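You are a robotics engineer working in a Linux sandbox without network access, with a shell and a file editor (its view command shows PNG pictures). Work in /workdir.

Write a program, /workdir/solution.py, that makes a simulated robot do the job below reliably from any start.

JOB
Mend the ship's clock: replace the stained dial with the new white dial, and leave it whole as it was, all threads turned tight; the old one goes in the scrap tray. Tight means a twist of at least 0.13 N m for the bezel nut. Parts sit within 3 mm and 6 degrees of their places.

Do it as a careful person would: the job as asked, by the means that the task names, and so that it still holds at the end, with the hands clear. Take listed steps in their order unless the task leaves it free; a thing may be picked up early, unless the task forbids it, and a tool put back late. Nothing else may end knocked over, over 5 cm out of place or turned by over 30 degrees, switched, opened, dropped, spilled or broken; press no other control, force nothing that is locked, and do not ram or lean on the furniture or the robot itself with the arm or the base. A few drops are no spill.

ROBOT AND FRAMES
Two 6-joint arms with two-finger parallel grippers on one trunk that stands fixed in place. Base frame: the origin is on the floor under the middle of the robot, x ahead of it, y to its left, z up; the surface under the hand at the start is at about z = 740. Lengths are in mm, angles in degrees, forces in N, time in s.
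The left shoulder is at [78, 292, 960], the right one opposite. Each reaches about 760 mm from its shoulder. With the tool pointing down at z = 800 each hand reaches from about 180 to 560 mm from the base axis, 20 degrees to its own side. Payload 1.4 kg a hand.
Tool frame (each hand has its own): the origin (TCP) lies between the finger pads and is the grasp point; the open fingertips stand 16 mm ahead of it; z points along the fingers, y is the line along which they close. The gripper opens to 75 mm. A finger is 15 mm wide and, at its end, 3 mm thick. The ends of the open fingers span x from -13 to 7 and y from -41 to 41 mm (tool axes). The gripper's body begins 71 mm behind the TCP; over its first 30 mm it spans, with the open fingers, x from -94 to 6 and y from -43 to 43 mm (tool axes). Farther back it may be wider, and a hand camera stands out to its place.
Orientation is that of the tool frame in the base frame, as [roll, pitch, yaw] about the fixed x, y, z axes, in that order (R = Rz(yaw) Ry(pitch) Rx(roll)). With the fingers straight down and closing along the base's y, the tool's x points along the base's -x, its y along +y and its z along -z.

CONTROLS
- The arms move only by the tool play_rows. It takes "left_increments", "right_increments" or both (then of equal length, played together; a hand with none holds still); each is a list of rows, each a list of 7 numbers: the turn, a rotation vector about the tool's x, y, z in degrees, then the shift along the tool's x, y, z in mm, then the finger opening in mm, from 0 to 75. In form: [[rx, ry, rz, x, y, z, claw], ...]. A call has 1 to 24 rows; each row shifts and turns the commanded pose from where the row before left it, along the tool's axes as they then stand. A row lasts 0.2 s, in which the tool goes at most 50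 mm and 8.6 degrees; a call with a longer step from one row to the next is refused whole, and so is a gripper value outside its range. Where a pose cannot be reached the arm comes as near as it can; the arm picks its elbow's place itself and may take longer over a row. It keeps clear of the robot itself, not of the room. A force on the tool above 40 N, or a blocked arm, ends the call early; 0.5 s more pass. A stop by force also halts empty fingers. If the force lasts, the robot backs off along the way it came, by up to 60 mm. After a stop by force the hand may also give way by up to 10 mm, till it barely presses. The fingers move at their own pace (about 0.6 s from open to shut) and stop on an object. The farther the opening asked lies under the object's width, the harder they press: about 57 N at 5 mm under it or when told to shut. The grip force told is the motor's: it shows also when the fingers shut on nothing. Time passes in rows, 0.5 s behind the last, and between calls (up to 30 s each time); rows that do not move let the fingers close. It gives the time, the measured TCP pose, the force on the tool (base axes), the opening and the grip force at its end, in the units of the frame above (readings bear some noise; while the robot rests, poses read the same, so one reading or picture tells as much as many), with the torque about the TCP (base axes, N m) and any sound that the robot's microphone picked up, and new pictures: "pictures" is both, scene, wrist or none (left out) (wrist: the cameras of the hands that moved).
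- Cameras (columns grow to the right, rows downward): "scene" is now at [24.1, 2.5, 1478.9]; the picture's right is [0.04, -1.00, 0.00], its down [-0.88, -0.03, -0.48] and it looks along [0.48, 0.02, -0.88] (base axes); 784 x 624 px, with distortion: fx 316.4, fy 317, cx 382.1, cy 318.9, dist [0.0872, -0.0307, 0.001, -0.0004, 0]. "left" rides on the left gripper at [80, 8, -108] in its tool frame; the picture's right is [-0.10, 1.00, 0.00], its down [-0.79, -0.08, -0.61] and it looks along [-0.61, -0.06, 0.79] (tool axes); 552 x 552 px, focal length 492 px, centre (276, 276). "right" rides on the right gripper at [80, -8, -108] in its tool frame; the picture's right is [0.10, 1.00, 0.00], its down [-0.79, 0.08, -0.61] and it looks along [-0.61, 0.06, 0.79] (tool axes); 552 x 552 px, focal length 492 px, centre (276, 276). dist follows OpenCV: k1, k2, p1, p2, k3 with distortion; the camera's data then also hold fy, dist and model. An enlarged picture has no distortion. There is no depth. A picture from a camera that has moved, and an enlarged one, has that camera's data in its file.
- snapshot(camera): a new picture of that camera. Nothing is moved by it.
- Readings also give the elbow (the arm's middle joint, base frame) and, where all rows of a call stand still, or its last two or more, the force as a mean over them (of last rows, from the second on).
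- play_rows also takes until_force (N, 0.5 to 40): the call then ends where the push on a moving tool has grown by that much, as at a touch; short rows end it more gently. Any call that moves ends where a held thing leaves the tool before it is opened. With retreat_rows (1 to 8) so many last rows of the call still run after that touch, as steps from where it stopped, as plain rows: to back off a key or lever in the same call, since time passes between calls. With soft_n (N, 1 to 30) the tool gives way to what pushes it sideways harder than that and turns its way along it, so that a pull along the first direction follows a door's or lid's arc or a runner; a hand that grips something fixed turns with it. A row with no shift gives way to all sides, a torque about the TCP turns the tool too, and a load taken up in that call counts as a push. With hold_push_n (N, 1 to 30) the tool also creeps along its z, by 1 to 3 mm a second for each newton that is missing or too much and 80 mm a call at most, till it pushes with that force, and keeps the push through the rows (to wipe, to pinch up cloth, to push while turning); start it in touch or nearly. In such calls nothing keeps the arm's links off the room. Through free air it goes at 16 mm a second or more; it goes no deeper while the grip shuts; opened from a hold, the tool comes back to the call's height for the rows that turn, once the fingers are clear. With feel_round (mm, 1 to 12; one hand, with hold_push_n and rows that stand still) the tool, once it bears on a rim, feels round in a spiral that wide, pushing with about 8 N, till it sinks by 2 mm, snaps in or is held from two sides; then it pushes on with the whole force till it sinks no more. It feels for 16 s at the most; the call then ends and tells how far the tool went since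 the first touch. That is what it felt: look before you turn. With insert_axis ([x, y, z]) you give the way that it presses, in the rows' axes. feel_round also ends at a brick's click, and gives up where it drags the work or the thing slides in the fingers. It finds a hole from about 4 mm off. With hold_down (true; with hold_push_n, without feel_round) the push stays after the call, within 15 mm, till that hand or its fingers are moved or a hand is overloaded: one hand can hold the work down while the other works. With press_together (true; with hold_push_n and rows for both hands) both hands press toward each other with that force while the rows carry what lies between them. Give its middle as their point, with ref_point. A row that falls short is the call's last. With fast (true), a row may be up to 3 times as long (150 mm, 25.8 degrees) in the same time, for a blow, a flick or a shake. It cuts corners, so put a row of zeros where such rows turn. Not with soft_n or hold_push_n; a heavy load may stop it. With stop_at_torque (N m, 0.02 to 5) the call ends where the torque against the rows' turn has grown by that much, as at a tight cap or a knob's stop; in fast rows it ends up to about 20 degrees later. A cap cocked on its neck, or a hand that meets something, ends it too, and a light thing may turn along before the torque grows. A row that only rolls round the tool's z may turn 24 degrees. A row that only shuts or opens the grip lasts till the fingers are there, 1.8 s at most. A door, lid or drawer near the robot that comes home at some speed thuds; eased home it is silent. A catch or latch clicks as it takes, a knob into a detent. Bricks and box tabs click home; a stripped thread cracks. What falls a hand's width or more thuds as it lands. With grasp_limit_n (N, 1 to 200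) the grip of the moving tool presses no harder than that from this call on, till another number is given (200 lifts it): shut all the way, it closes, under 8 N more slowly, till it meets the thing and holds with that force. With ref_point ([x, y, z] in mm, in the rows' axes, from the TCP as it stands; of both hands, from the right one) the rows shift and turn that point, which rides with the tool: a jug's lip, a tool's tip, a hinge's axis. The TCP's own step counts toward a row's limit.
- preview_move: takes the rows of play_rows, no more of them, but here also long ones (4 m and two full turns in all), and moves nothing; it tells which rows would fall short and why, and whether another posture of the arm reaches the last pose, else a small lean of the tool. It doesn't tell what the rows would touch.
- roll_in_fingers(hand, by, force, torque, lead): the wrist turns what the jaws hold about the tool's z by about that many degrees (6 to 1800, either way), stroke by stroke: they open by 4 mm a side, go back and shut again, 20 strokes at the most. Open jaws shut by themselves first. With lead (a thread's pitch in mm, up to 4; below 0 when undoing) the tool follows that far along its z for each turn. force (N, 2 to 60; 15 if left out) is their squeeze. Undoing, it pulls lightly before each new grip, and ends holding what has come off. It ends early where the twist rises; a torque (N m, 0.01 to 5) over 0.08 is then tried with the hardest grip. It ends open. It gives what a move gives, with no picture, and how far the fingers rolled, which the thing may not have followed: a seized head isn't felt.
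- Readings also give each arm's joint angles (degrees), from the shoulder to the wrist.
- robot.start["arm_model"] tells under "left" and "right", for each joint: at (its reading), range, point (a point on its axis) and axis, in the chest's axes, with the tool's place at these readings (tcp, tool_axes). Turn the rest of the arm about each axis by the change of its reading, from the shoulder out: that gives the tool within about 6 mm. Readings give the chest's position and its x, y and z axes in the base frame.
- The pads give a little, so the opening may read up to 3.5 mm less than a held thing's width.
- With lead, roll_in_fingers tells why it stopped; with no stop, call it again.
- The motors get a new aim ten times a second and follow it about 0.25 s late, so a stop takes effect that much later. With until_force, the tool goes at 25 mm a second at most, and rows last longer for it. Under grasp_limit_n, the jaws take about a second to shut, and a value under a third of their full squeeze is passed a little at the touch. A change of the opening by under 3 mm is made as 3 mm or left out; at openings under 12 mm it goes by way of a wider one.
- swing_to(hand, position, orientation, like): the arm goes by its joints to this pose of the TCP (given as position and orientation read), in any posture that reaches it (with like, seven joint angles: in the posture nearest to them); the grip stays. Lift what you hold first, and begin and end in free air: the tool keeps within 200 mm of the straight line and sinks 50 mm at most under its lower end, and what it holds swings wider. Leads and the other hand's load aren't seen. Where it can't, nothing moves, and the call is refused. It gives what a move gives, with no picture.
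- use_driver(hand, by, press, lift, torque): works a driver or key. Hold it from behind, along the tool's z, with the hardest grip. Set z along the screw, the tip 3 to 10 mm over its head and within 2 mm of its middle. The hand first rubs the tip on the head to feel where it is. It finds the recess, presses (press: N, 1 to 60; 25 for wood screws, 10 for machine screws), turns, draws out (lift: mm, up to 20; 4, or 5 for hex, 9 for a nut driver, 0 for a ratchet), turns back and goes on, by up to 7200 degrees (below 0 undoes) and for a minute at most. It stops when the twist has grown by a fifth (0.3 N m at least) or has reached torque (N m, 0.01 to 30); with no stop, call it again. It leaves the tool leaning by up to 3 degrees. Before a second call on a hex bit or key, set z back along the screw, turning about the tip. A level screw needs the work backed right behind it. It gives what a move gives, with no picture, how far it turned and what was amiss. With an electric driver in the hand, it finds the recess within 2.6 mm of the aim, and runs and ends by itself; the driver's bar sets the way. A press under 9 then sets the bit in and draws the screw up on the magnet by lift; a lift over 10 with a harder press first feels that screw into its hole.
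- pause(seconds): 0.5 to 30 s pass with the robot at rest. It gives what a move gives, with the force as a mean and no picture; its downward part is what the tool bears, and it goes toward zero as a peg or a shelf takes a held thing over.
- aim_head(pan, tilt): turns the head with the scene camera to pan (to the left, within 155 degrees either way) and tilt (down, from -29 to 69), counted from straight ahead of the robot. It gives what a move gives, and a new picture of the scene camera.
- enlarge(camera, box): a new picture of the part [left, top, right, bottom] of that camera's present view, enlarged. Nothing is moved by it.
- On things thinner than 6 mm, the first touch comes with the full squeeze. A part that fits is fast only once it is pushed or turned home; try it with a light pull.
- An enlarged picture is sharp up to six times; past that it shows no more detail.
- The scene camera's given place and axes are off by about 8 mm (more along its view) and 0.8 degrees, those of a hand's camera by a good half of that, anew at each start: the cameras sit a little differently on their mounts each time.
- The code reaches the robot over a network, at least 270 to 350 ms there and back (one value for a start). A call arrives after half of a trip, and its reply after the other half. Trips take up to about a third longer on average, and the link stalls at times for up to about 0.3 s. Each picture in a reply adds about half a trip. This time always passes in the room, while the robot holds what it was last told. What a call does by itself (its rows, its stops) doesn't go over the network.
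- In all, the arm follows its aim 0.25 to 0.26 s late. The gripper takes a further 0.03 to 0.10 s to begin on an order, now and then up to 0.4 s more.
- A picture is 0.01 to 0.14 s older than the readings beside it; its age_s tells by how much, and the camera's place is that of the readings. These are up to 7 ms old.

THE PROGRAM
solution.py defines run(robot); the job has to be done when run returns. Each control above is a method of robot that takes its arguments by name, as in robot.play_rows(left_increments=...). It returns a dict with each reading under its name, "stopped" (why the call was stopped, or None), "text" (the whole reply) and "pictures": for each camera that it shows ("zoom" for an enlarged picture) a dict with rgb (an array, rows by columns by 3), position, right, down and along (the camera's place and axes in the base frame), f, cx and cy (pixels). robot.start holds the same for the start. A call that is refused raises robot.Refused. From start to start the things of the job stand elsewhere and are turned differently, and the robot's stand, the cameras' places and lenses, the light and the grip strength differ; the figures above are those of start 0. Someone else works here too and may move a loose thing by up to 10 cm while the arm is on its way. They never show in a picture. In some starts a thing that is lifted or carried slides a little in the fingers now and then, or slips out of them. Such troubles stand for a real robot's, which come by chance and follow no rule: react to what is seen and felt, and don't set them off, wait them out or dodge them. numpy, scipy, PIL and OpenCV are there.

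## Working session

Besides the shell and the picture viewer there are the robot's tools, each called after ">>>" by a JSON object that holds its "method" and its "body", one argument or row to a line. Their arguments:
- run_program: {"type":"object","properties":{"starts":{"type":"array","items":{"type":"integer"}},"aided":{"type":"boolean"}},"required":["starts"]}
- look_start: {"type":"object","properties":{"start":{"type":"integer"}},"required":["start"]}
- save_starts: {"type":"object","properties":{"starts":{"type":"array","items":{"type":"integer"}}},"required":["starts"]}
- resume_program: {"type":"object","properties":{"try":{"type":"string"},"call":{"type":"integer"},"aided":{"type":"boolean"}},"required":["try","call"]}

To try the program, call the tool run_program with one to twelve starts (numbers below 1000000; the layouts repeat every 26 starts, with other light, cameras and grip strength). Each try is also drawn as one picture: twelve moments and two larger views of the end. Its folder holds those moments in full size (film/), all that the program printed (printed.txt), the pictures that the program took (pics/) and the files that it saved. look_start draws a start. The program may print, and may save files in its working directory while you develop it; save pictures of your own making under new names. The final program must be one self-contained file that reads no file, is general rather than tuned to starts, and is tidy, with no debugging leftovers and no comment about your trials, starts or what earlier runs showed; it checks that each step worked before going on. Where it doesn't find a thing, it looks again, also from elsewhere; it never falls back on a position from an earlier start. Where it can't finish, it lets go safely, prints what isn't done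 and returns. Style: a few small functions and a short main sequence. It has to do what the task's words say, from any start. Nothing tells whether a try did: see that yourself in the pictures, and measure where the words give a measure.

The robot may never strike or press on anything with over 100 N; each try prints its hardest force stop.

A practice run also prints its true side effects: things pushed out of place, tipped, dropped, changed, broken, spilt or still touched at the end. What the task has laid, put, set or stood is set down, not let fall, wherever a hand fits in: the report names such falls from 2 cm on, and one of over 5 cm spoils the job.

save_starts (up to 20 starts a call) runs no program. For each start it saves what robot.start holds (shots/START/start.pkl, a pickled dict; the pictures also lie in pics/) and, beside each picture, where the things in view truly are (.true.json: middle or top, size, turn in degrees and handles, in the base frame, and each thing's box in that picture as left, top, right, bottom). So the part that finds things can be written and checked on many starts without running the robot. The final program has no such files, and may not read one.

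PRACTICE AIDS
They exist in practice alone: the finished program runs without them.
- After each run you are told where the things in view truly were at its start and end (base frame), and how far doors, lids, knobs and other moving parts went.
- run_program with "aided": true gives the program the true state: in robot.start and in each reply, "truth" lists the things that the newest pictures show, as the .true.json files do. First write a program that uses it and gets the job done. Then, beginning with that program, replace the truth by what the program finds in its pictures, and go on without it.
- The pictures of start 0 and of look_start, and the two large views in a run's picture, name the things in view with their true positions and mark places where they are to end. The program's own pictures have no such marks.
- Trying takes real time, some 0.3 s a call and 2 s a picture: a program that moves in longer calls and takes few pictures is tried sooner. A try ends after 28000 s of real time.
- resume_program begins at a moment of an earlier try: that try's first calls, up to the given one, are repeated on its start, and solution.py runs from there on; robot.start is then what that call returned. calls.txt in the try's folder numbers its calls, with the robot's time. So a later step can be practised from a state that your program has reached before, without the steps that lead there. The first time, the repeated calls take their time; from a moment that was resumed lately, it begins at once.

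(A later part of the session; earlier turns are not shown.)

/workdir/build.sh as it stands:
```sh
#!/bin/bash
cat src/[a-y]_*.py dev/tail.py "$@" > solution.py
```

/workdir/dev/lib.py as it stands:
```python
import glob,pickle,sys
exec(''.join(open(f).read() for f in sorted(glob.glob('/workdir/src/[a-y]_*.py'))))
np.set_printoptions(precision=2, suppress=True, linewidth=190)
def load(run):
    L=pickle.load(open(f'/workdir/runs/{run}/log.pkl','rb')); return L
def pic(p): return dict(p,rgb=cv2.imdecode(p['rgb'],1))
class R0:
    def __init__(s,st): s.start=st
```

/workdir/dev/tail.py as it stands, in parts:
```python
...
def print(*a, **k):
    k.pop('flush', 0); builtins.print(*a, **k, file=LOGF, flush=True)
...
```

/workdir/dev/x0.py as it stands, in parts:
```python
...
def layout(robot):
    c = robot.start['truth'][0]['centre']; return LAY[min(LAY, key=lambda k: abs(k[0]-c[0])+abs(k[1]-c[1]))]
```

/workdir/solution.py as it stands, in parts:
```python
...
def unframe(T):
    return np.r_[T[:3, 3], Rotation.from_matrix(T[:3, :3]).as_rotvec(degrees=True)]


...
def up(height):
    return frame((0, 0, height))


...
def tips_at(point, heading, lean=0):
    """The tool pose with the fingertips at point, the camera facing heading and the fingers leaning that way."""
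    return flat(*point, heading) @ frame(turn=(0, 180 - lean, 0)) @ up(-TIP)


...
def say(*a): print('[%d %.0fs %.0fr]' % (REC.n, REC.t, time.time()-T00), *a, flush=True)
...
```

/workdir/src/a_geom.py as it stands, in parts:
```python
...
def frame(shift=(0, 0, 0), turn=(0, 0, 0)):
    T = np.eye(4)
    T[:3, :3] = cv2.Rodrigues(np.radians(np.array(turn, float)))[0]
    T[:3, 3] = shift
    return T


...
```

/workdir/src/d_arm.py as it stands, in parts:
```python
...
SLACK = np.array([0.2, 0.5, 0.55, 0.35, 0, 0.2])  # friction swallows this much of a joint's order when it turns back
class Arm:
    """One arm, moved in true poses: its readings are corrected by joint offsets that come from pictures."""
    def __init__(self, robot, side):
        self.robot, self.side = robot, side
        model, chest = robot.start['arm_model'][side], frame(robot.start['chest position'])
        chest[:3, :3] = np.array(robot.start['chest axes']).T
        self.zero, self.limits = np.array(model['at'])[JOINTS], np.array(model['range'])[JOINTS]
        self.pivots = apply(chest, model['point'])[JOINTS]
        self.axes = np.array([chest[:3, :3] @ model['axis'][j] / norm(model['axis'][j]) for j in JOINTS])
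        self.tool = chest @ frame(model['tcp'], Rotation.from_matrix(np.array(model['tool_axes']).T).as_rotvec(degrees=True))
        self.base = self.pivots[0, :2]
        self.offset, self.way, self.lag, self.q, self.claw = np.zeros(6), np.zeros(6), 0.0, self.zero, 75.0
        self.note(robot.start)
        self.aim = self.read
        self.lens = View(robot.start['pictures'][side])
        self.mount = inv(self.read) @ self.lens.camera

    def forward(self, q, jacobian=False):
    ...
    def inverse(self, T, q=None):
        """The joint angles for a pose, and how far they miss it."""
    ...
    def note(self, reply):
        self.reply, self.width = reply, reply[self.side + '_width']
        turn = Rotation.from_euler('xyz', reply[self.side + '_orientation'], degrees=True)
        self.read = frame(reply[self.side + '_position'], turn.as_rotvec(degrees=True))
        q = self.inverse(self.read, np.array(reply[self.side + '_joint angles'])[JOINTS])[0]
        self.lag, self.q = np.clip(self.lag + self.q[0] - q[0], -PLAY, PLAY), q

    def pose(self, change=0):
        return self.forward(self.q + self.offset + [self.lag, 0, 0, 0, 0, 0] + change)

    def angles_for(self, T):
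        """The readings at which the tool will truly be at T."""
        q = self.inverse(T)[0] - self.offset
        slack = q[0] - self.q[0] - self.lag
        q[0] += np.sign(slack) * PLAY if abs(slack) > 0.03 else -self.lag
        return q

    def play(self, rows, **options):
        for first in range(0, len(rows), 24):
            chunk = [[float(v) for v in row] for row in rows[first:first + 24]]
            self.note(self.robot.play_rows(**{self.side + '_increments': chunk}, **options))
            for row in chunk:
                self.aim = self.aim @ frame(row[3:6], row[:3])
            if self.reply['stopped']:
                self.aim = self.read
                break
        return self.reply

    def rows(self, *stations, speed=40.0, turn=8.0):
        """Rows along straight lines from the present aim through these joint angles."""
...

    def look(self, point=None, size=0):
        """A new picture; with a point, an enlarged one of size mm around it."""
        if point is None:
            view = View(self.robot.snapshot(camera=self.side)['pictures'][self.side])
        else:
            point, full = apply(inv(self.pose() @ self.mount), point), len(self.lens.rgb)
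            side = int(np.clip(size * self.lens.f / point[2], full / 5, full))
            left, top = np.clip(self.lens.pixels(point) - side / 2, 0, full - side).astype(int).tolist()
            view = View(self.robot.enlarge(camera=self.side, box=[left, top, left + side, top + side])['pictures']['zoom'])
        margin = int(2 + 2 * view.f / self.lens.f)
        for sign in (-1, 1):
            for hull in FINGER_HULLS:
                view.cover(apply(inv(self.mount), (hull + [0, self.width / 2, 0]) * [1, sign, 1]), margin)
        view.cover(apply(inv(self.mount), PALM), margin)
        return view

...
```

```bash
cd /workdir; grep -E '^(835|900)' runs/013_start6/log.txt | cut -c1-330; for s in 3 9; do echo == $s; cut -c1-200 runs/013_start$s/log.txt | grep -v fit; done
```

```text
835 -150 0 left hand would fall short: row 8, 9, 10, 11, 12, 13 (row 8: the arm would meet the robot's body; short by 13.0 mm and 0.0 degrees; no clear posture reaches the last pose from here) ['stopped', 'text', 'left hand would fall short', 'truth', 'pictures']
835 -150 100 left hand would fall short: row 8, 9, 10, 11, 12, 13 (row 8: the arm would meet the robot's body; short by 13.0 mm and 0.0 degrees; no clear posture reaches the last pose from here) 
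835 -110 0 left hand would fall short: row 7, 8, 9, 10, 11, 12, 13 (row 7: the arm would meet the robot's body; short by 4.0 mm and 0.0 degrees; no clear posture reaches the last pose from here) 
835 -110 100 left hand would fall short: row 7, 8, 9, 10, 11, 12, 13 (row 7: the arm would meet the robot's body; short by 4.0 mm and 0.0 degrees; no clear posture reaches the last pose from here) 
835 -60 0 left hand would fall short: row 9, 10, 11, 12, 13 (row 9: the arm would meet the robot's body; short by 10.0 mm and 0.0 degrees; no clear posture reaches the last pose from here) 
835 -60 100 left hand would fall short: row 9, 10, 11, 12, 13 (row 9: the arm would meet the robot's body; short by 11.0 mm and 0.0 degrees; no clear posture reaches the last pose from here) 
835 -20 0 left hand would fall short: row 11, 12, 13 (row 11: the arm would meet the robot's body; short by 6.0 mm and 0.0 degrees; no clear posture reaches the last pose from here) 
835 -20 100 left hand would fall short: row 11, 12, 13 (row 11: the arm would meet the robot's body; short by 6.0 mm and 0.0 degrees; no clear posture reaches the last pose from here) 
835 30 0 left hand would fall short: row 10, 11, 12, 13 (row 10: the arm would meet the robot's body; short by 4.0 mm and 0.0 degrees; no clear posture reaches the last pose from here) 
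835 30 100 left hand would fall short: row 10, 11, 12, 13 (row 10: the arm would meet the robot's body; short by 4.0 mm and 0.0 degrees; no clear posture reaches the last pose from here) 
900 -150 0 every row is in reach ['stopped', 'text', 'every row is in reach', 'truth', 'pictures']
900 -150 100 every row is in reach 
900 -110 0 every row is in reach 
900 -110 100 every row is in reach 
900 -60 0 every row is in reach 
900 -60 100 every row is in reach 
900 -20 0 every row is in reach 
900 -20 100 every row is in reach 
900 30 0 every row is in reach 
900 30 100 every row is in reach 
== 3
[7 10s 24r] plans left 482.9152315298621 [(10, -112, 116)]
[9 14s 32r] [('clock case', [390, 44, 783], -43, 0)] ('bezel nut', [456, 24, 822], -43, 0)
[10 16s 34r] ease 12 [ 0.97  0.18  0.24 -0.08  0.45 -0.23]
[11 18s 36r] ease 9 [-0.84  1.16  1.49  0.05 -0.15 -0.03]
[12 19s 38r] ease 6 [-1.58  1.14 -1.34  0.04 -0.35 -0.12]
[13 20s 41r] ease 3 [ 0.36 -0.33  1.19 -0.03  0.25  0.07]
[14 22s 45r] ease 0 [-0.27 -0.06 -0.35 -0.14 -0.05  0.  ]
[15 23s 47r] still [-0.27 -0.06 -0.35 -0.14 -0.05  0.  ]
   [18 play_rows] left hand out of reach, approached as far as the arm can: row 13 (row 13: joint 6 at its end (1 is at the shoulder); short by 1.0 mm and 19.0 degrees)
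[19 31s 95r] 30 228.0 [  1.21  -1.36  -1.36 -17.37  -0.63 -93.16]
[19 31s 95r] [('clock case', [390, 44, 783], -43, 0)] ('bezel nut', [456, 24, 823], 168, 0)
   [20 play_rows] left hand out of reach, approached as far as the arm can: row 6 (row 6: joint 6 at its end (1 is at the shoulder); short by 1.0 mm and 10.0 degrees)
   [21 play_rows] left hand out of reach, approached as far as the arm can: row 1 (row 1: joint 6 at its end (1 is at the shoulder); short by 1.0 mm and 23.0 degrees)
[21 35s 120r] 31 228.0 [-0.99 -2.05  1.75  0.48 11.84  9.76]
[21 35s 120r] [('clock case', [390, 44, 783], -43, 0)] ('bezel nut', [456, 24, 823], 59, 0)
   [22 play_rows] left hand out of reach, approached as far as the arm can: row 13 (row 13: joint 6 at its end (1 is at the shoulder); short by 1.0 mm and 13.0 degrees)
[23 41s 163r] 30 228.0 [ -0.27  -3.21  -2.32 -29.39   5.3  -87.2 ]
[23 41s 163r] [('clock case', [390, 44, 783], -43, 0)] ('bezel nut', [456, 24, 823], -93, 0)
   [24 play_rows] left hand out of reach, approached as far as the arm can: row 6 (row 6: joint 6 at its end (1 is at the shoulder); short by 1.0 mm and 10.0 degrees)
   [25 play_rows] left hand out of reach, approached as far as the arm can: row 1 (row 1: joint 6 at its end (1 is at the shoulder); short by 1.0 mm and 23.0 degrees)
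[25 45s 190r] 31 228.0 [-4.12 -4.51  0.95 -1.66 24.32 12.75]
[25 45s 190r] [('clock case', [390, 44, 783], -43, 0)] ('bezel nut', [456, 24, 823], 164, 0)
[31 53s 216r] (30, 82) tip [418.51  70.06  75.48] head -45.1 z [26.2   3.26] aim-read [-6.62 -5.52  9.25] F [-0.8, 0.2, 0.2] T [0.03, 0.0, 0.02] w 0.0 43.3
[32 54s 218r] (30, 78) tip [421.17  70.31  72.51] head -45.0 z [26.38  3.19] aim-read [-9.2  -5.84  8.31] F [-0.2, 0.0, 0.9] T [0.02, 0.0, 0.03] w 0.0 43.8
[33 56s 226r] (30, 74) tip [422.19  70.51  71.06] head -45.0 z [26.45  3.26] aim-read [-10.18  -6.05   5.77] F [-2.3, 1.1, 2.1] T [0.01, 0.01, -0.02] w 0.0 43.2
[34 57s 239r] (30, 70) tip [422.59  70.48  70.88] head -45.2 z [26.46  3.17] aim-read [-10.56  -6.06   1.93] F [-2.5, 0.4, 3.8] T [0.04, 0.04, 0.05] w 0.0 42.8
[35 58s 252r] (30, 66) tip [423.42  70.16  71.1 ] head -45.4 z [26.5   3.19] aim-read [-11.24  -5.58  -2.31] F [-1.1, -0.2, 4.8] T [0.05, 0.09, 0.0] w 0.0 42.9
[36 60s 264r] (30, 62) tip [424.23  70.16  70.34] head -45.5 z [26.57  3.19] aim-read [-12.12  -5.79  -5.56] F [-4.8, 1.8, 6.3] T [0.01, 0.07, 0.02] w 0.0 42.9
[41 66s 282r] (57, 82) tip [439.45  84.42  86.33] head -41.0 z [26.59  3.42] aim-read [-9.34 -0.19 -1.57] F [0.5, -0.4, 0.2] T [0.04, -0.03, 0.02] w 0.0 43.1
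[42 67s 284r] (57, 78) tip [441.59  84.56  83.55] head -41.0 z [26.71  3.29] aim-read [-11.42  -0.41  -2.71] F [-0.9, 0.1, 1.6] T [-0.01, -0.06, 0.0] w 0.0 43.4
[43 68s 287r] (57, 74) tip [442.78  84.96  79.22] head -41.0 z [26.65  3.36] aim-read [-12.59  -0.82  -2.35] F [-0.5, -0.4, 0.6] T [0.03, 0.03, 0.03] w 0.0 43.4
[44 70s 290r] (57, 70) tip [444.7   85.43  75.42] head -41.0 z [26.66  3.37] aim-read [-14.48  -1.33  -2.49] F [-0.6, -0.5, 1.3] T [-0.01, -0.03, -0.01] w 0.0 43.1
[45 71s 292r] (57, 66) tip [446.73  85.79  71.64] head -41.0 z [26.72  3.31] aim-read [-16.46  -1.74  -2.64] F [-0.6, -1.0, 0.5] T [0.02, -0.02, 0.05] w 0.0 42.8
[46 72s 294r] (57, 62) tip [448.54  87.28  68.21] head -41.0 z [26.67  3.38] aim-read [-18.24  -3.25  -3.18] F [-0.9, -0.4, 0.9] T [0.03, 0.02, 0.05] w 0.0 42.9
[47 74s 297r] end
== 9
[7 10s 24r] plans left 495.1136237691875 [(10, -112, 112)]
[9 14s 33r] [('clock case', [407, 48, 783], -48, 0)] ('bezel nut', [470, 22, 822], -48, 0)
[10 16s 35r] ease 12 [-0.31 -0.66  0.4   0.04  0.18  0.08]
[11 18s 38r] ease 9 [-1.15 -0.67  0.16  0.12 -0.12 -0.02]
[12 19s 40r] ease 6 [ 0.47 -0.4   1.38 -0.   -0.02 -0.13]
[13 20s 43r] ease 3 [ 0.39 -0.23  0.48  0.   -0.02 -0.12]
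[14 22s 46r] ease 0 [-1.43 -0.23 -2.02 -0.   -0.32 -0.12]
[15 23s 48r] still [-1.47 -0.14 -2.11 -0.   -0.32 -0.12]
   [18 play_rows] left hand out of reach, approached as far as the arm can: row 13 (row 13: joint 6 at its end (1 is at the shoulder); short by 1.0 mm and 19.0 degrees)
[19 31s 95r] 29 224.0 [   1.9    -0.79   -1.91  -22.42   -1.52 -117.6 ]
[19 31s 95r] [('clock case', [407, 48, 783], -48, 0)] ('bezel nut', [470, 22, 823], 160, 0)
   [20 play_rows] left hand out of reach, approached as far as the arm can: row 7 (row 7: joint 6 at its end (1 is at the shoulder); short by 1.0 mm and 22.0 degrees)
   [21 play_rows] left hand out of reach, approached as far as the arm can: row 1 (row 1: joint 6 at its end (1 is at the shoulder); short by 1.0 mm and 22.0 degrees)
[21 36s 128r] 30 224.0 [-0.01 -0.04 -0.17  2.67 10.83 10.22]
[21 36s 128r] [('clock case', [407, 48, 783], -48, 0)] ('bezel nut', [470, 22, 823], 24, 0)
   [22 play_rows] left hand out of reach, approached as far as the arm can: row 13 (row 13: joint 6 at its end (1 is at the shoulder); short by 1.0 mm and 11.0 degrees)
[23 42s 164r] 29 224.0 [   0.61    0.91   -0.92  -34.32    3.16 -111.44]
[23 42s 164r] [('clock case', [407, 48, 783], -48, 0)] ('bezel nut', [470, 22, 823], -124, 0)
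   [24 play_rows] left hand out of reach, approached as far as the arm can: row 7 (row 7: joint 6 at its end (1 is at the shoulder); short by 2.0 mm and 22.0 degrees) | stopped in row 7 (left hand): t
[24 45s 187r] 30 224.0 [-16.54   2.45   8.47   2.88  19.06  14.07]
[24 45s 187r] [('clock case', [413, 56, 783], -56, 0)] ('bezel nut', [473, 21, 823], -172, 0)
[30 53s 209r] (30, 82) tip [426.96  65.18  85.59] head -32.8 z [ 4.79 -2.54] aim-read [-1.99 -0.64 -3.55] F [3.4, -2.7, 1.0] T [0.02, 0.02, 0.05] w 0.0 41.0
[31 54s 212r] (30, 78) tip [426.41  65.47  80.78] head -32.7 z [ 4.72 -2.48] aim-read [-1.75 -1.33 -2.74] F [-0.1, -0.2, -0.2] T [0.04, 0.01, 0.01] w 0.0 42.1
[32 56s 213r] (30, 74) tip [427.04  65.07  77.86] head -32.7 z [ 4.72 -2.48] aim-read [-2.45 -1.03 -3.82] F [0.7, -0.3, 0.7] T [0.02, 0.02, 0.0] w 0.0 41.3
[33 57s 215r] (30, 70) tip [426.78  65.27  73.25] head -32.8 z [ 4.71 -2.49] aim-read [-2.45 -1.63 -3.21] F [0.5, -0.1, 0.4] T [0.03, 0.01, -0.01] w 0.0 41.6
[34 58s 218r] (30, 66) tip [427.48  64.79  69.22] head -32.7 z [ 4.8  -2.53] aim-read [-2.85 -0.73 -3.19] F [0.0, 0.6, 0.2] T [0.04, 0.0, -0.02] w 0.0 41.7
[35 60s 225r] (30, 62) tip [427.41  64.83  68.62] head -32.7 z [ 4.8  -2.53] aim-read [-2.75 -0.73 -6.57] F [1.1, -1.0, 2.2] T [0.01, 0.07, -0.01] w 0.0 41.8
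Traceback (most recent call last):
  File "solution.py", line 477, in run
    try: main(REC)
         ~~~~^^^^^
  File "solution.py", line 574, in main
    q = apply(clock, (*polar(r, 90), 0)); a = bearing(q[:2]-arm.base)
  File "solution.py", line 42, in apply
    return np.asarray(points) @ T[:3, :3].T + T[:3, 3]
                                ~^^^^^^^^
TypeError: 'NoneType' object is not subscriptable

[36 61s 235r] end
```

```bash
cd /workdir; cat > tmp/fr.py <<'E'
exec(open('dev/lib.py').read())
for s in [13,17,3,9,16,20]:
    st,log=load('013_start%d'%s)[:2]; side=[k for k in log[9][1] if 'incr' in k][0].split('_')[0]; a=Arm(R0(st),side); qc0=a.q.copy(); print(s,side)
    for n,(name,k,r) in enumerate(log[:15],1):
        if side+'_increments' not in k: continue
        for row in k[side+'_increments']: a.aim=a.aim@frame(row[3:6],row[:3])
        qc=a.inverse(a.aim,qc0)[0]; d=qc-qc0; qc0=qc
        q0=a.q; a.note(r)
        if n>7: print(n,len(k[side+'_increments']),'cmd',np.clip(d,-9,9),'moved',np.clip(a.q-q0,-9,9),'slack',qc-a.q)
E
python tmp/fr.py; grep -v fit runs/013_start7/log.txt | tail -22 | cut -c1-200
```

```text
13 right
8 5 cmd [-9.    9.   -9.   -9.   -2.98  4.31] moved [-9.    9.   -9.   -9.   -2.44  3.65] slack [-0.16  0.25  0.31 -0.31 -0.4   0.05]
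10 3 cmd [ 0.59  0.51  1.38 -1.71 -0.47  0.3 ] moved [ 0.44  0.14  2.04 -2.03 -0.35  0.24] slack [-0.01  0.62 -0.34  0.01 -0.51  0.12]
11 2 cmd [-0.55  0.44 -0.66 -0.31 -0.12  0.06] moved [-0.32  0.95 -1.28  0.08 -0.46  0.07] slack [-0.24  0.11  0.28 -0.39 -0.16  0.11]
12 2 cmd [-0.03 -0.93  2.25 -1.    0.35 -0.01] moved [ 0.02 -0.15  1.55 -0.69  0.17  0.13] slack [-0.29 -0.67  0.99 -0.7   0.01 -0.04]
13 2 cmd [-0.03 -0.18  0.66 -0.91  0.17 -0.34] moved [-0.17 -0.47  1.65 -1.48  0.01 -0.07] slack [-0.15 -0.38 -0.   -0.14  0.18 -0.31]
14 2 cmd [ 0.62  0.89 -1.05 -0.03  0.17 -0.07] moved [ 0.28  0.2  -0.88 -0.19  0.09 -0.33] slack [ 0.18  0.31 -0.17  0.02  0.25 -0.05]
15 3 cmd [0. 0. 0. 0. 0. 0.] moved [ 0.05 -0.1   0.13 -0.12  0.12  0.05] slack [ 0.13  0.42 -0.3   0.14  0.13 -0.1 ]
17 left
8 6 cmd [-4.49  9.   -9.   -9.   -1.15  0.46] moved [-4.05  9.   -9.   -9.   -0.92  0.52] slack [-0.07  0.4  -0.78  0.37 -0.12  0.04]
10 2 cmd [-0.14  0.72  0.3  -0.96  0.02 -0.01] moved [-0.07  0.27  0.21 -0.77 -0.03 -0.07] slack [-0.13  0.86 -0.69  0.19 -0.08  0.1 ]
11 2 cmd [-0.07  0.54  0.61 -0.8   0.04  0.06] moved [-0.04  1.    0.07 -0.47 -0.04  0.15] slack [-0.16  0.4  -0.15 -0.14  0.    0.01]
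12 2 cmd [-0.03 -0.85  1.03 -0.92  0.08 -0.29] moved [ 0.02 -0.13  1.05 -0.91  0.07 -0.07] slack [-0.21 -0.32 -0.17 -0.15  0.01 -0.21]
13 2 cmd [-0.03 -0.1   0.45 -0.59  0.01 -0.02] moved [-0.04  0.01 -0.12  0.01 -0.01 -0.03] slack [-0.2  -0.43  0.4  -0.74  0.04 -0.19]
14 2 cmd [-0.01  0.    1.04 -1.19  0.03  0.02] moved [ 0.01 -0.22  1.48 -1.75  0.17 -0.09] slack [-0.22 -0.21 -0.04 -0.18 -0.1  -0.09]
15 3 cmd [0. 0. 0. 0. 0. 0.] moved [-0. -0.  0. -0. -0. -0.] slack [-0.22 -0.21 -0.04 -0.18 -0.1  -0.09]
3 left
8 6 cmd [-4.84  9.   -9.    5.45  0.59  1.25] moved [-4.43  9.   -9.    4.8   0.56  1.06] slack [-0.47  0.52 -0.02 -0.13  0.12  0.05]
10 2 cmd [-0.07  0.29  0.61 -1.45 -0.1   0.19] moved [-0.09  0.62  0.1  -0.82 -0.04  0.41] slack [-0.46  0.19  0.5  -0.77  0.07 -0.17]
11 2 cmd [ 0.02 -0.72  1.   -1.23 -0.06 -0.41] moved [-0.14 -0.05  0.98 -1.54 -0.13 -0.34] slack [-0.3  -0.49  0.51 -0.46  0.14 -0.24]
12 2 cmd [ 0.66 -0.06  0.49 -0.28  0.08  0.33] moved [ 0.19 -0.19  0.37 -0.38  0.02  0.09] slack [ 0.17 -0.36  0.64 -0.36  0.2  -0.01]
13 2 cmd [ 0.26  0.76  0.58 -0.48  0.06  0.03] moved [ 0.32  0.59  0.24 -0.23  0.09  0.02] slack [ 0.11 -0.19  0.98 -0.61  0.17  0.01]
14 2 cmd [-0.55 -0.7   0.78 -0.83 -0.03  0.02] moved [-0.23 -0.22  0.72 -0.8   0.12  0.07] slack [-0.21 -0.68  1.04 -0.64  0.02 -0.04]
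15 3 cmd [0. 0. 0. 0. 0. 0.] moved [0. 0. 0. 0. 0. 0.] slack [-0.21 -0.68  1.04 -0.64  0.02 -0.04]
9 left
8 6 cmd [-3.14  9.   -9.    3.86 -1.55  0.07] moved [-3.06  9.   -9.    3.78 -1.25 -0.25] slack [ 0.    0.82 -1.01  0.19 -0.3   0.34]
10 3 cmd [ 0.65  0.97  0.31 -1.08 -0.39  0.43] moved [ 0.52  1.41 -0.43 -0.59 -0.42  0.41] slack [ 0.13  0.38 -0.26 -0.3  -0.27  0.35]
11 2 cmd [-0.57 -0.89  1.33 -1.13  0.03  0.01] moved [-0.33 -0.14  0.87 -1.02 -0.09  0.06] slack [-0.1  -0.36  0.21 -0.4  -0.16  0.3 ]
12 2 cmd [-0.03 -0.17  1.02 -0.73  0.11 -0.25] moved [ 0.02 -0.25  1.49 -1.14  0.12  0.11] slack [-0.15 -0.29 -0.26  0.01 -0.17 -0.07]
13 2 cmd [-0.05  0.65  0.07 -0.2  -0.01 -0.17] moved [-0.03  0.03  0.42 -0.45 -0.01 -0.03] slack [-0.17  0.33 -0.61  0.27 -0.17 -0.2 ]
14 2 cmd [-0.02  0.21  0.17 -0.35 -0.   -0.13] moved [ 0.01  0.03 -0.01 -0.32  0.    0.01] slack [-0.19  0.51 -0.43  0.23 -0.17 -0.34]
15 3 cmd [0. 0. 0. 0. 0. 0.] moved [-0.02  0.01 -0.03  0.03 -0.   -0.02] slack [-0.17  0.5  -0.4   0.2  -0.17 -0.32]
16 left
8 6 cmd [ 3.37  9.   -9.   -9.   -1.81 -0.63] moved [ 3.27  9.   -9.   -9.   -1.64 -0.41] slack [ 0.19  0.28  0.62 -0.67 -0.17 -0.22]
10 3 cmd [ 0.28  0.68  1.7  -2.03 -0.24 -0.11] moved [ 0.38  0.08  3.01 -3.08 -0.17 -0.21] slack [ 0.08  0.89 -0.69  0.38 -0.24 -0.13]
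11 2 cmd [-0.6   0.15 -1.27  0.77 -0.07  0.29] moved [-0.31  0.44 -1.13  0.69 -0.04  0.17] slack [-0.2   0.59 -0.83  0.46 -0.26 -0.01]
12 2 cmd [-0.09 -0.73  1.53 -1.25 -0.03 -0.28] moved [-0.02  0.18  0.2  -0.38 -0.24 -0.12] slack [-0.26 -0.32  0.49 -0.41 -0.05 -0.17]
13 2 cmd [-0.06 -0.34  1.33 -1.14  0.21  0.04] moved [-0.16 -0.63  2.23 -1.69 -0.02 -0.06] slack [-0.16 -0.03 -0.41  0.14  0.18 -0.07]
14 2 cmd [ 0.6   0.87 -0.92 -0.06  0.23  0.3 ] moved [ 0.28  0.27 -0.61  0.04  0.03  0.08] slack [ 0.15  0.57 -0.71  0.04  0.39  0.14]
15 3 cmd [0. 0. 0. 0. 0. 0.] moved [ 0.01 -0.14  0.26 -0.22  0.    0.01] slack [ 0.14  0.71 -0.97  0.26  0.39  0.13]
20 left
8 6 cmd [-5.61  9.   -9.    9.   -1.45  0.74] moved [-5.29  9.   -9.    9.   -1.23  0.51] slack [-0.25 -0.07  0.71 -0.4  -0.22  0.26]
10 2 cmd [-0.24 -0.24  2.46 -1.9  -0.25  0.33] moved [-0.35 -0.03  3.33 -2.42 -0.35  0.44] slack [-0.14 -0.28 -0.15  0.11 -0.12  0.15]
11 2 cmd [ 0.61 -0.26 -0.64 -0.21  0.1  -0.31] moved [ 0.22 -0.27 -0.8  -0.02 -0.11 -0.18] slack [ 0.25 -0.28  0.01 -0.08  0.09  0.03]
12 2 cmd [ 0.19 -0.03  2.01 -0.9   0.21  0.27] moved [ 0.31  0.05  1.71 -0.87  0.13  0.31] slack [ 0.13 -0.35  0.31 -0.11  0.17 -0.01]
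13 2 cmd [-0.62 -0.08  0.44 -0.72  0.08 -0.44] moved [-0.33 -0.05  0.46 -0.5  -0.04 -0.32] slack [-0.17 -0.38  0.29 -0.32  0.3  -0.12]
14 2 cmd [-0.09 -0.03  0.65 -0.9   0.12  0.29] moved [-0.14  0.01  0.28 -0.69  0.13  0.16] slack [-0.12 -0.42  0.66 -0.53  0.29  0.  ]
15 3 cmd [0. 0. 0. 0. 0. 0.] moved [-0.01 -0.02  0.04 -0.02 -0.   -0.01] slack [-0.11 -0.4   0.63 -0.51  0.29  0.01]
[23 40s 148r] [('clock case', [362, -39, 783], -114, 0)] ('bezel nut', [414, 5, 823], -126, 0)
   [24 play_rows] left hand out of reach, approached as far as the arm can: row 6 (row 6: joint 6 at its end (1 is at the shoulder); short by 1.0 mm and 15.0 degrees)
   [25 play_rows] left hand out of reach, approached as far as the arm can: row 1 (row 1: joint 6 at its end (1 is at the shoulder); short by 2.0 mm and 23.0 degrees)
[25 44s 182r] 31 236.0 [1.41 4.67 2.43 0.21 0.72 3.66]
[25 44s 182r] [('clock case', [362, -39, 783], -114, 0)] ('bezel nut', [414, 5, 823], 125, 0)
[27 47s 194r]  tip [421.46  -3.33  81.25] head -46.6 z [ 1.81 -0.48] aim-read [-7.27  8.06 -0.03] F [-2.35, 1.31, 0.43] T [-0.03, -0.02, -0.04] w 15.4 53.4
[28 48s 202r] 5 tip [421.92  -3.81  82.23] head -46.4 z [ 2.74 -1.26] aim-read [-10.86  11.12  -1.11] F [9.7, -7.4, 1.5] T [0.01, 0.19, -0.07] w 15.1 53.1
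[28 48s 202r] [('clock case', [362, -39, 783], -114, 0)] ('bezel nut', [414, 5, 823], 153, 0)
[29 50s 212r] 15 tip [421.23  -3.95  82.03] head -46.2 z [ 4.02 -2.37] aim-read [-21.05  11.45  -1.05] F [5.2, -2.4, 0.9] T [-0.11, 0.22, -0.09] w 15.0 54.2
[29 50s 212r] [('clock case', [362, -39, 783], -114, 0)] ('bezel nut', [414, 5, 823], 153, 0)
   [30 play_rows] stopped in row 3 (left hand): the held thing left the tool; the commanded pose is now the measured one
[30 52s 226r] 30 tip [426.03 -12.8   83.78] head -45.8 z [ 8.49 -5.35] aim-read [0. 0. 0.] F [-0.1, 0.4, -0.4] T [-0.04, -0.05, 0.01] w 0.0 39.0
[30 52s 226r] [('clock case', [362, -39, 783], -113, 0)] ('bezel nut', [413, 6, 823], 113, 0)
[31 54s 233r] 50 tip [360.09  18.71  81.54] head -41.9 z [-1.42  1.1 ] aim-read [ 4.26 -3.33 -0.09] F [1.3, -1.3, 0.1] T [-0.02, -0.01, -0.01] w 0.0 39.4
[31 54s 233r] [('clock case', [362, -39, 783], -113, 0)] ('bezel nut', [413, 6, 823], 74, 0)
[33 58s 249r] 5 tip [397.79   7.5   87.49] head -42.2 z [-2.64  1.17] aim-read [15.35 -2.47 -0.93] F [-5.7, 3.5, 0.2] T [0.04, 0.02, 0.0] w 0.0 39.3
[33 58s 249r] [('clock case', [362, -39, 783], -113, 0)] ('bezel nut', [413, 6, 823], 74, 0)
[34 59s 256r] 10 tip [398.07   6.73  89.76] head -42.1 z [-2.85  1.07] aim-read [14.99 -1.69  1.77] F [-3.1, 1.3, -1.0] T [0.02, 0.05, 0.01] w 0.0 38.9
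[34 59s 256r] [('clock case', [362, -39, 783], -113, 0)] ('bezel nut', [413, 6, 823], 74, 0)
[35 60s 263r] 20 tip [404.83   2.03 102.45] head -42.0 z [-1.42 -0.02] aim-read [ 8.56  2.74 -1.13] F [-3.3, 2.2, -1.4] T [-0.12, -0.03, -0.02] w 0.0 39.6
[35 60s 263r] [('clock case', [362, -39, 783], -113, 0)] ('bezel nut', [413, 6, 823], 74, 0)
[38 65s 279r] end
```

```bash
cd /workdir; python - <<'E'
s=open('src/d_arm.py').read()
a=s.index("    def play(self"); b=s.index("    def look(self")
s=s[:a]+'''    def queue(self, q1, shares):
        """Add rows along the straight line from the present aim to these joint angles, one for each share of the way."""
        q0, a, b = self.inverse(self.aim, self.q)[0], self.aim[:3, 3], self.forward(q1)[:3, 3]
        for share in shares:
            T = self.forward(q0 + (q1 - q0) * share)
            T[:3, 3] = a + (b - a) * share
            step = unframe(inv(self.aim) @ T).tolist()
            self.rows.append([*step[3:], *step[:3], float(self.claw)])
            self.aim = T
        self.way = np.where(abs(q1 - q0) > 0.04, np.sign(q1 - q0), self.way)

    def toward(self, T, speed=40.0, turn=8.0):
        """Add rows to a true pose, of at most speed mm and turn degrees each."""
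        q0, q1 = self.inverse(self.aim, self.q)[0], self.angles_for(T)
        poses = [self.forward(q0 + (q1 - q0) * k / 4) for k in range(5)]
        swing = 4 * max(norm(unframe(inv(a) @ b)[3:]) for a, b in zip(poses, poses[1:]))
        count = int(max(norm(poses[4][:3, 3] - poses[0][:3, 3]) / speed, swing / turn)) + 1
        self.queue(q1, np.arange(1, count + 1) / count)

    def wait(self, count=1, claw=None):
        self.claw = self.claw if claw is None else claw
        self.rows += [[0, 0, 0, 0, 0, 0, float(self.claw)]] * count

    def play(self, **options):
        """Play the rows that have been added; tells whether they all ran."""
        rows, self.rows = self.rows, []
        for first in range(0, len(rows), 24):
            self.note(self.robot.play_rows(**{self.side + '_increments': rows[first:first + 24]}, **options))
            if self.reply['stopped'] or 'out of reach' in self.reply['text']:
                self.aim = self.read
                return False
        return True

    def move(self, *poses, speed=40.0, **options):
        for T in poses:
            self.toward(T, speed)
        self.wait()
        return self.play(**options)

    def grip(self, claw, **options):
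        self.wait(2, claw)
        self.play(**options)
        return self.width

'''+s[b:]
s=s.replace("        self.aim = self.read\n        self.lens","        self.aim, self.rows = self.read, []\n        self.lens")
open('src/d_arm.py','w').write(s)
E
cat > dev/x1.py <<'E'
from scipy.optimize import lsq_linear
def smooth(n): return np.sin(np.pi/2*np.arange(1, n+1)/n)
def smooth2(n): return (1-np.cos(np.pi*np.arange(1, n+1)/n))/2
def ease(arm, T, mode, n, prof):
    step = arm.angles_for(T) - arm.q
    if mode == 'lsq':
        now, J = arm.forward(arm.q + arm.offset, True); now = arm.pose()
        miss = np.r_[T[:3, 3] - now[:3, 3], 4 * unframe(T @ inv(now))[3:]]
        W = np.array([5, 5, 1, .4, .4, .6])
        way = arm.way * [1, 1, 1, 1, 0, 0]
        step = lsq_linear(J*W[:, None], miss*W, (np.where(way > 0, 0, -np.inf), np.where(way < 0, 0, np.inf)), 'bvls').x
    back = (step * arm.way < 0) & (abs(step) > 0.04)
    arm.queue(arm.inverse(arm.aim, arm.q)[0] + step + back*np.sign(step)*SLACK*(mode != 'plain'), prof(n)); arm.play()
def err(arm, T): return np.r_[arm.pose()[:3, 3]-T[:3, 3], unframe(arm.pose() @ inv(T))[3:]]
def main(robot):
    L = layout(robot)
    left, right = Arm(robot, 'left'), Arm(robot, 'right'); arm = left
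    right.move(tips_at((280, -360, 975), 0)); left.move(tips_at((280, 380, 975), 0))
    robot.aim_head(pan=0, tilt=55); robot.enlarge(camera='scene', box=[192, 130, 592, 448])
    if L == 14:
        out = []
        for side, a in (('left', left), ('right', right)):
         for z in (760, 800, 820, 845, 870) if a is left else (820,):
          for lean in (0, -15, 15):
           for h in (-150, -120, -90, -60, -30, 0, 30):
            for w in (26, 0) if z == 820 and lean == 0 else (26,):
              h2 = h if a is left else -h
              xs = np.arange(245, 150, -4); rows = []; now = a.aim
              for x in xs:
                T = tips_at((x, 30, z), h2, lean); s = unframe(inv(now) @ T); rows.append([float(v) for v in (*s[3:], *s[:3], w)]); now = T
              r = robot.robot.preview_move(**{side+'_increments': rows}); out.append((side, z, lean, h2, w, r['text']))
        pickle.dump(out, open('prev.pkl', 'wb')); return
    arm.claw = 20
    modes = {0: ('slack', 5, smooth), 2: ('slack', 8, smooth2), 4: ('plain', 6, smooth), 8: ('lsq', 5, smooth), 10: ('lsq', 8, smooth2), 11: ('lsq', 10, smooth), 12: ('lsq', 3, smooth2), 15: ('lsq', 5, smooth2), 19: ('slack', 12, smooth), 22: ('lsq', 16, smooth), 23: ('lsq', 6, smooth2)}
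    mode = modes[L]; say(mode[:2], mode[2].__name__); E = []
    for p, h, lean in (((400, 60, 860), -30, 0), ((480, 40, 870), 40, 10), ((300, 60, 860), -100, 0), ((380, 250, 800), 0, 0), ((440, 100, 860), -60, 10)):
        T = tips_at(p, h, lean); arm.move(up(60) @ T); arm.move(up(20) @ T); e = []
        for z in (12, 8, 5, 2.5, 0):
            ease(arm, up(z) @ T, *mode); say(z, err(arm, up(z) @ T), arm.inverse(arm.aim, arm.q)[0]-arm.q); e.append(norm(err(arm, up(z) @ T)[:2]))
        E.append(e); arm.move(up(60) @ T)
    print('RESULT', mode[:2], mode[2].__name__, np.sqrt((np.array(E)**2).mean(0)), np.max(E, 0))
E
bash build.sh dev/x0.py dev/x1.py; python -c "import ast;ast.parse(open('solution.py').read())"
```

```text
(no output)
```

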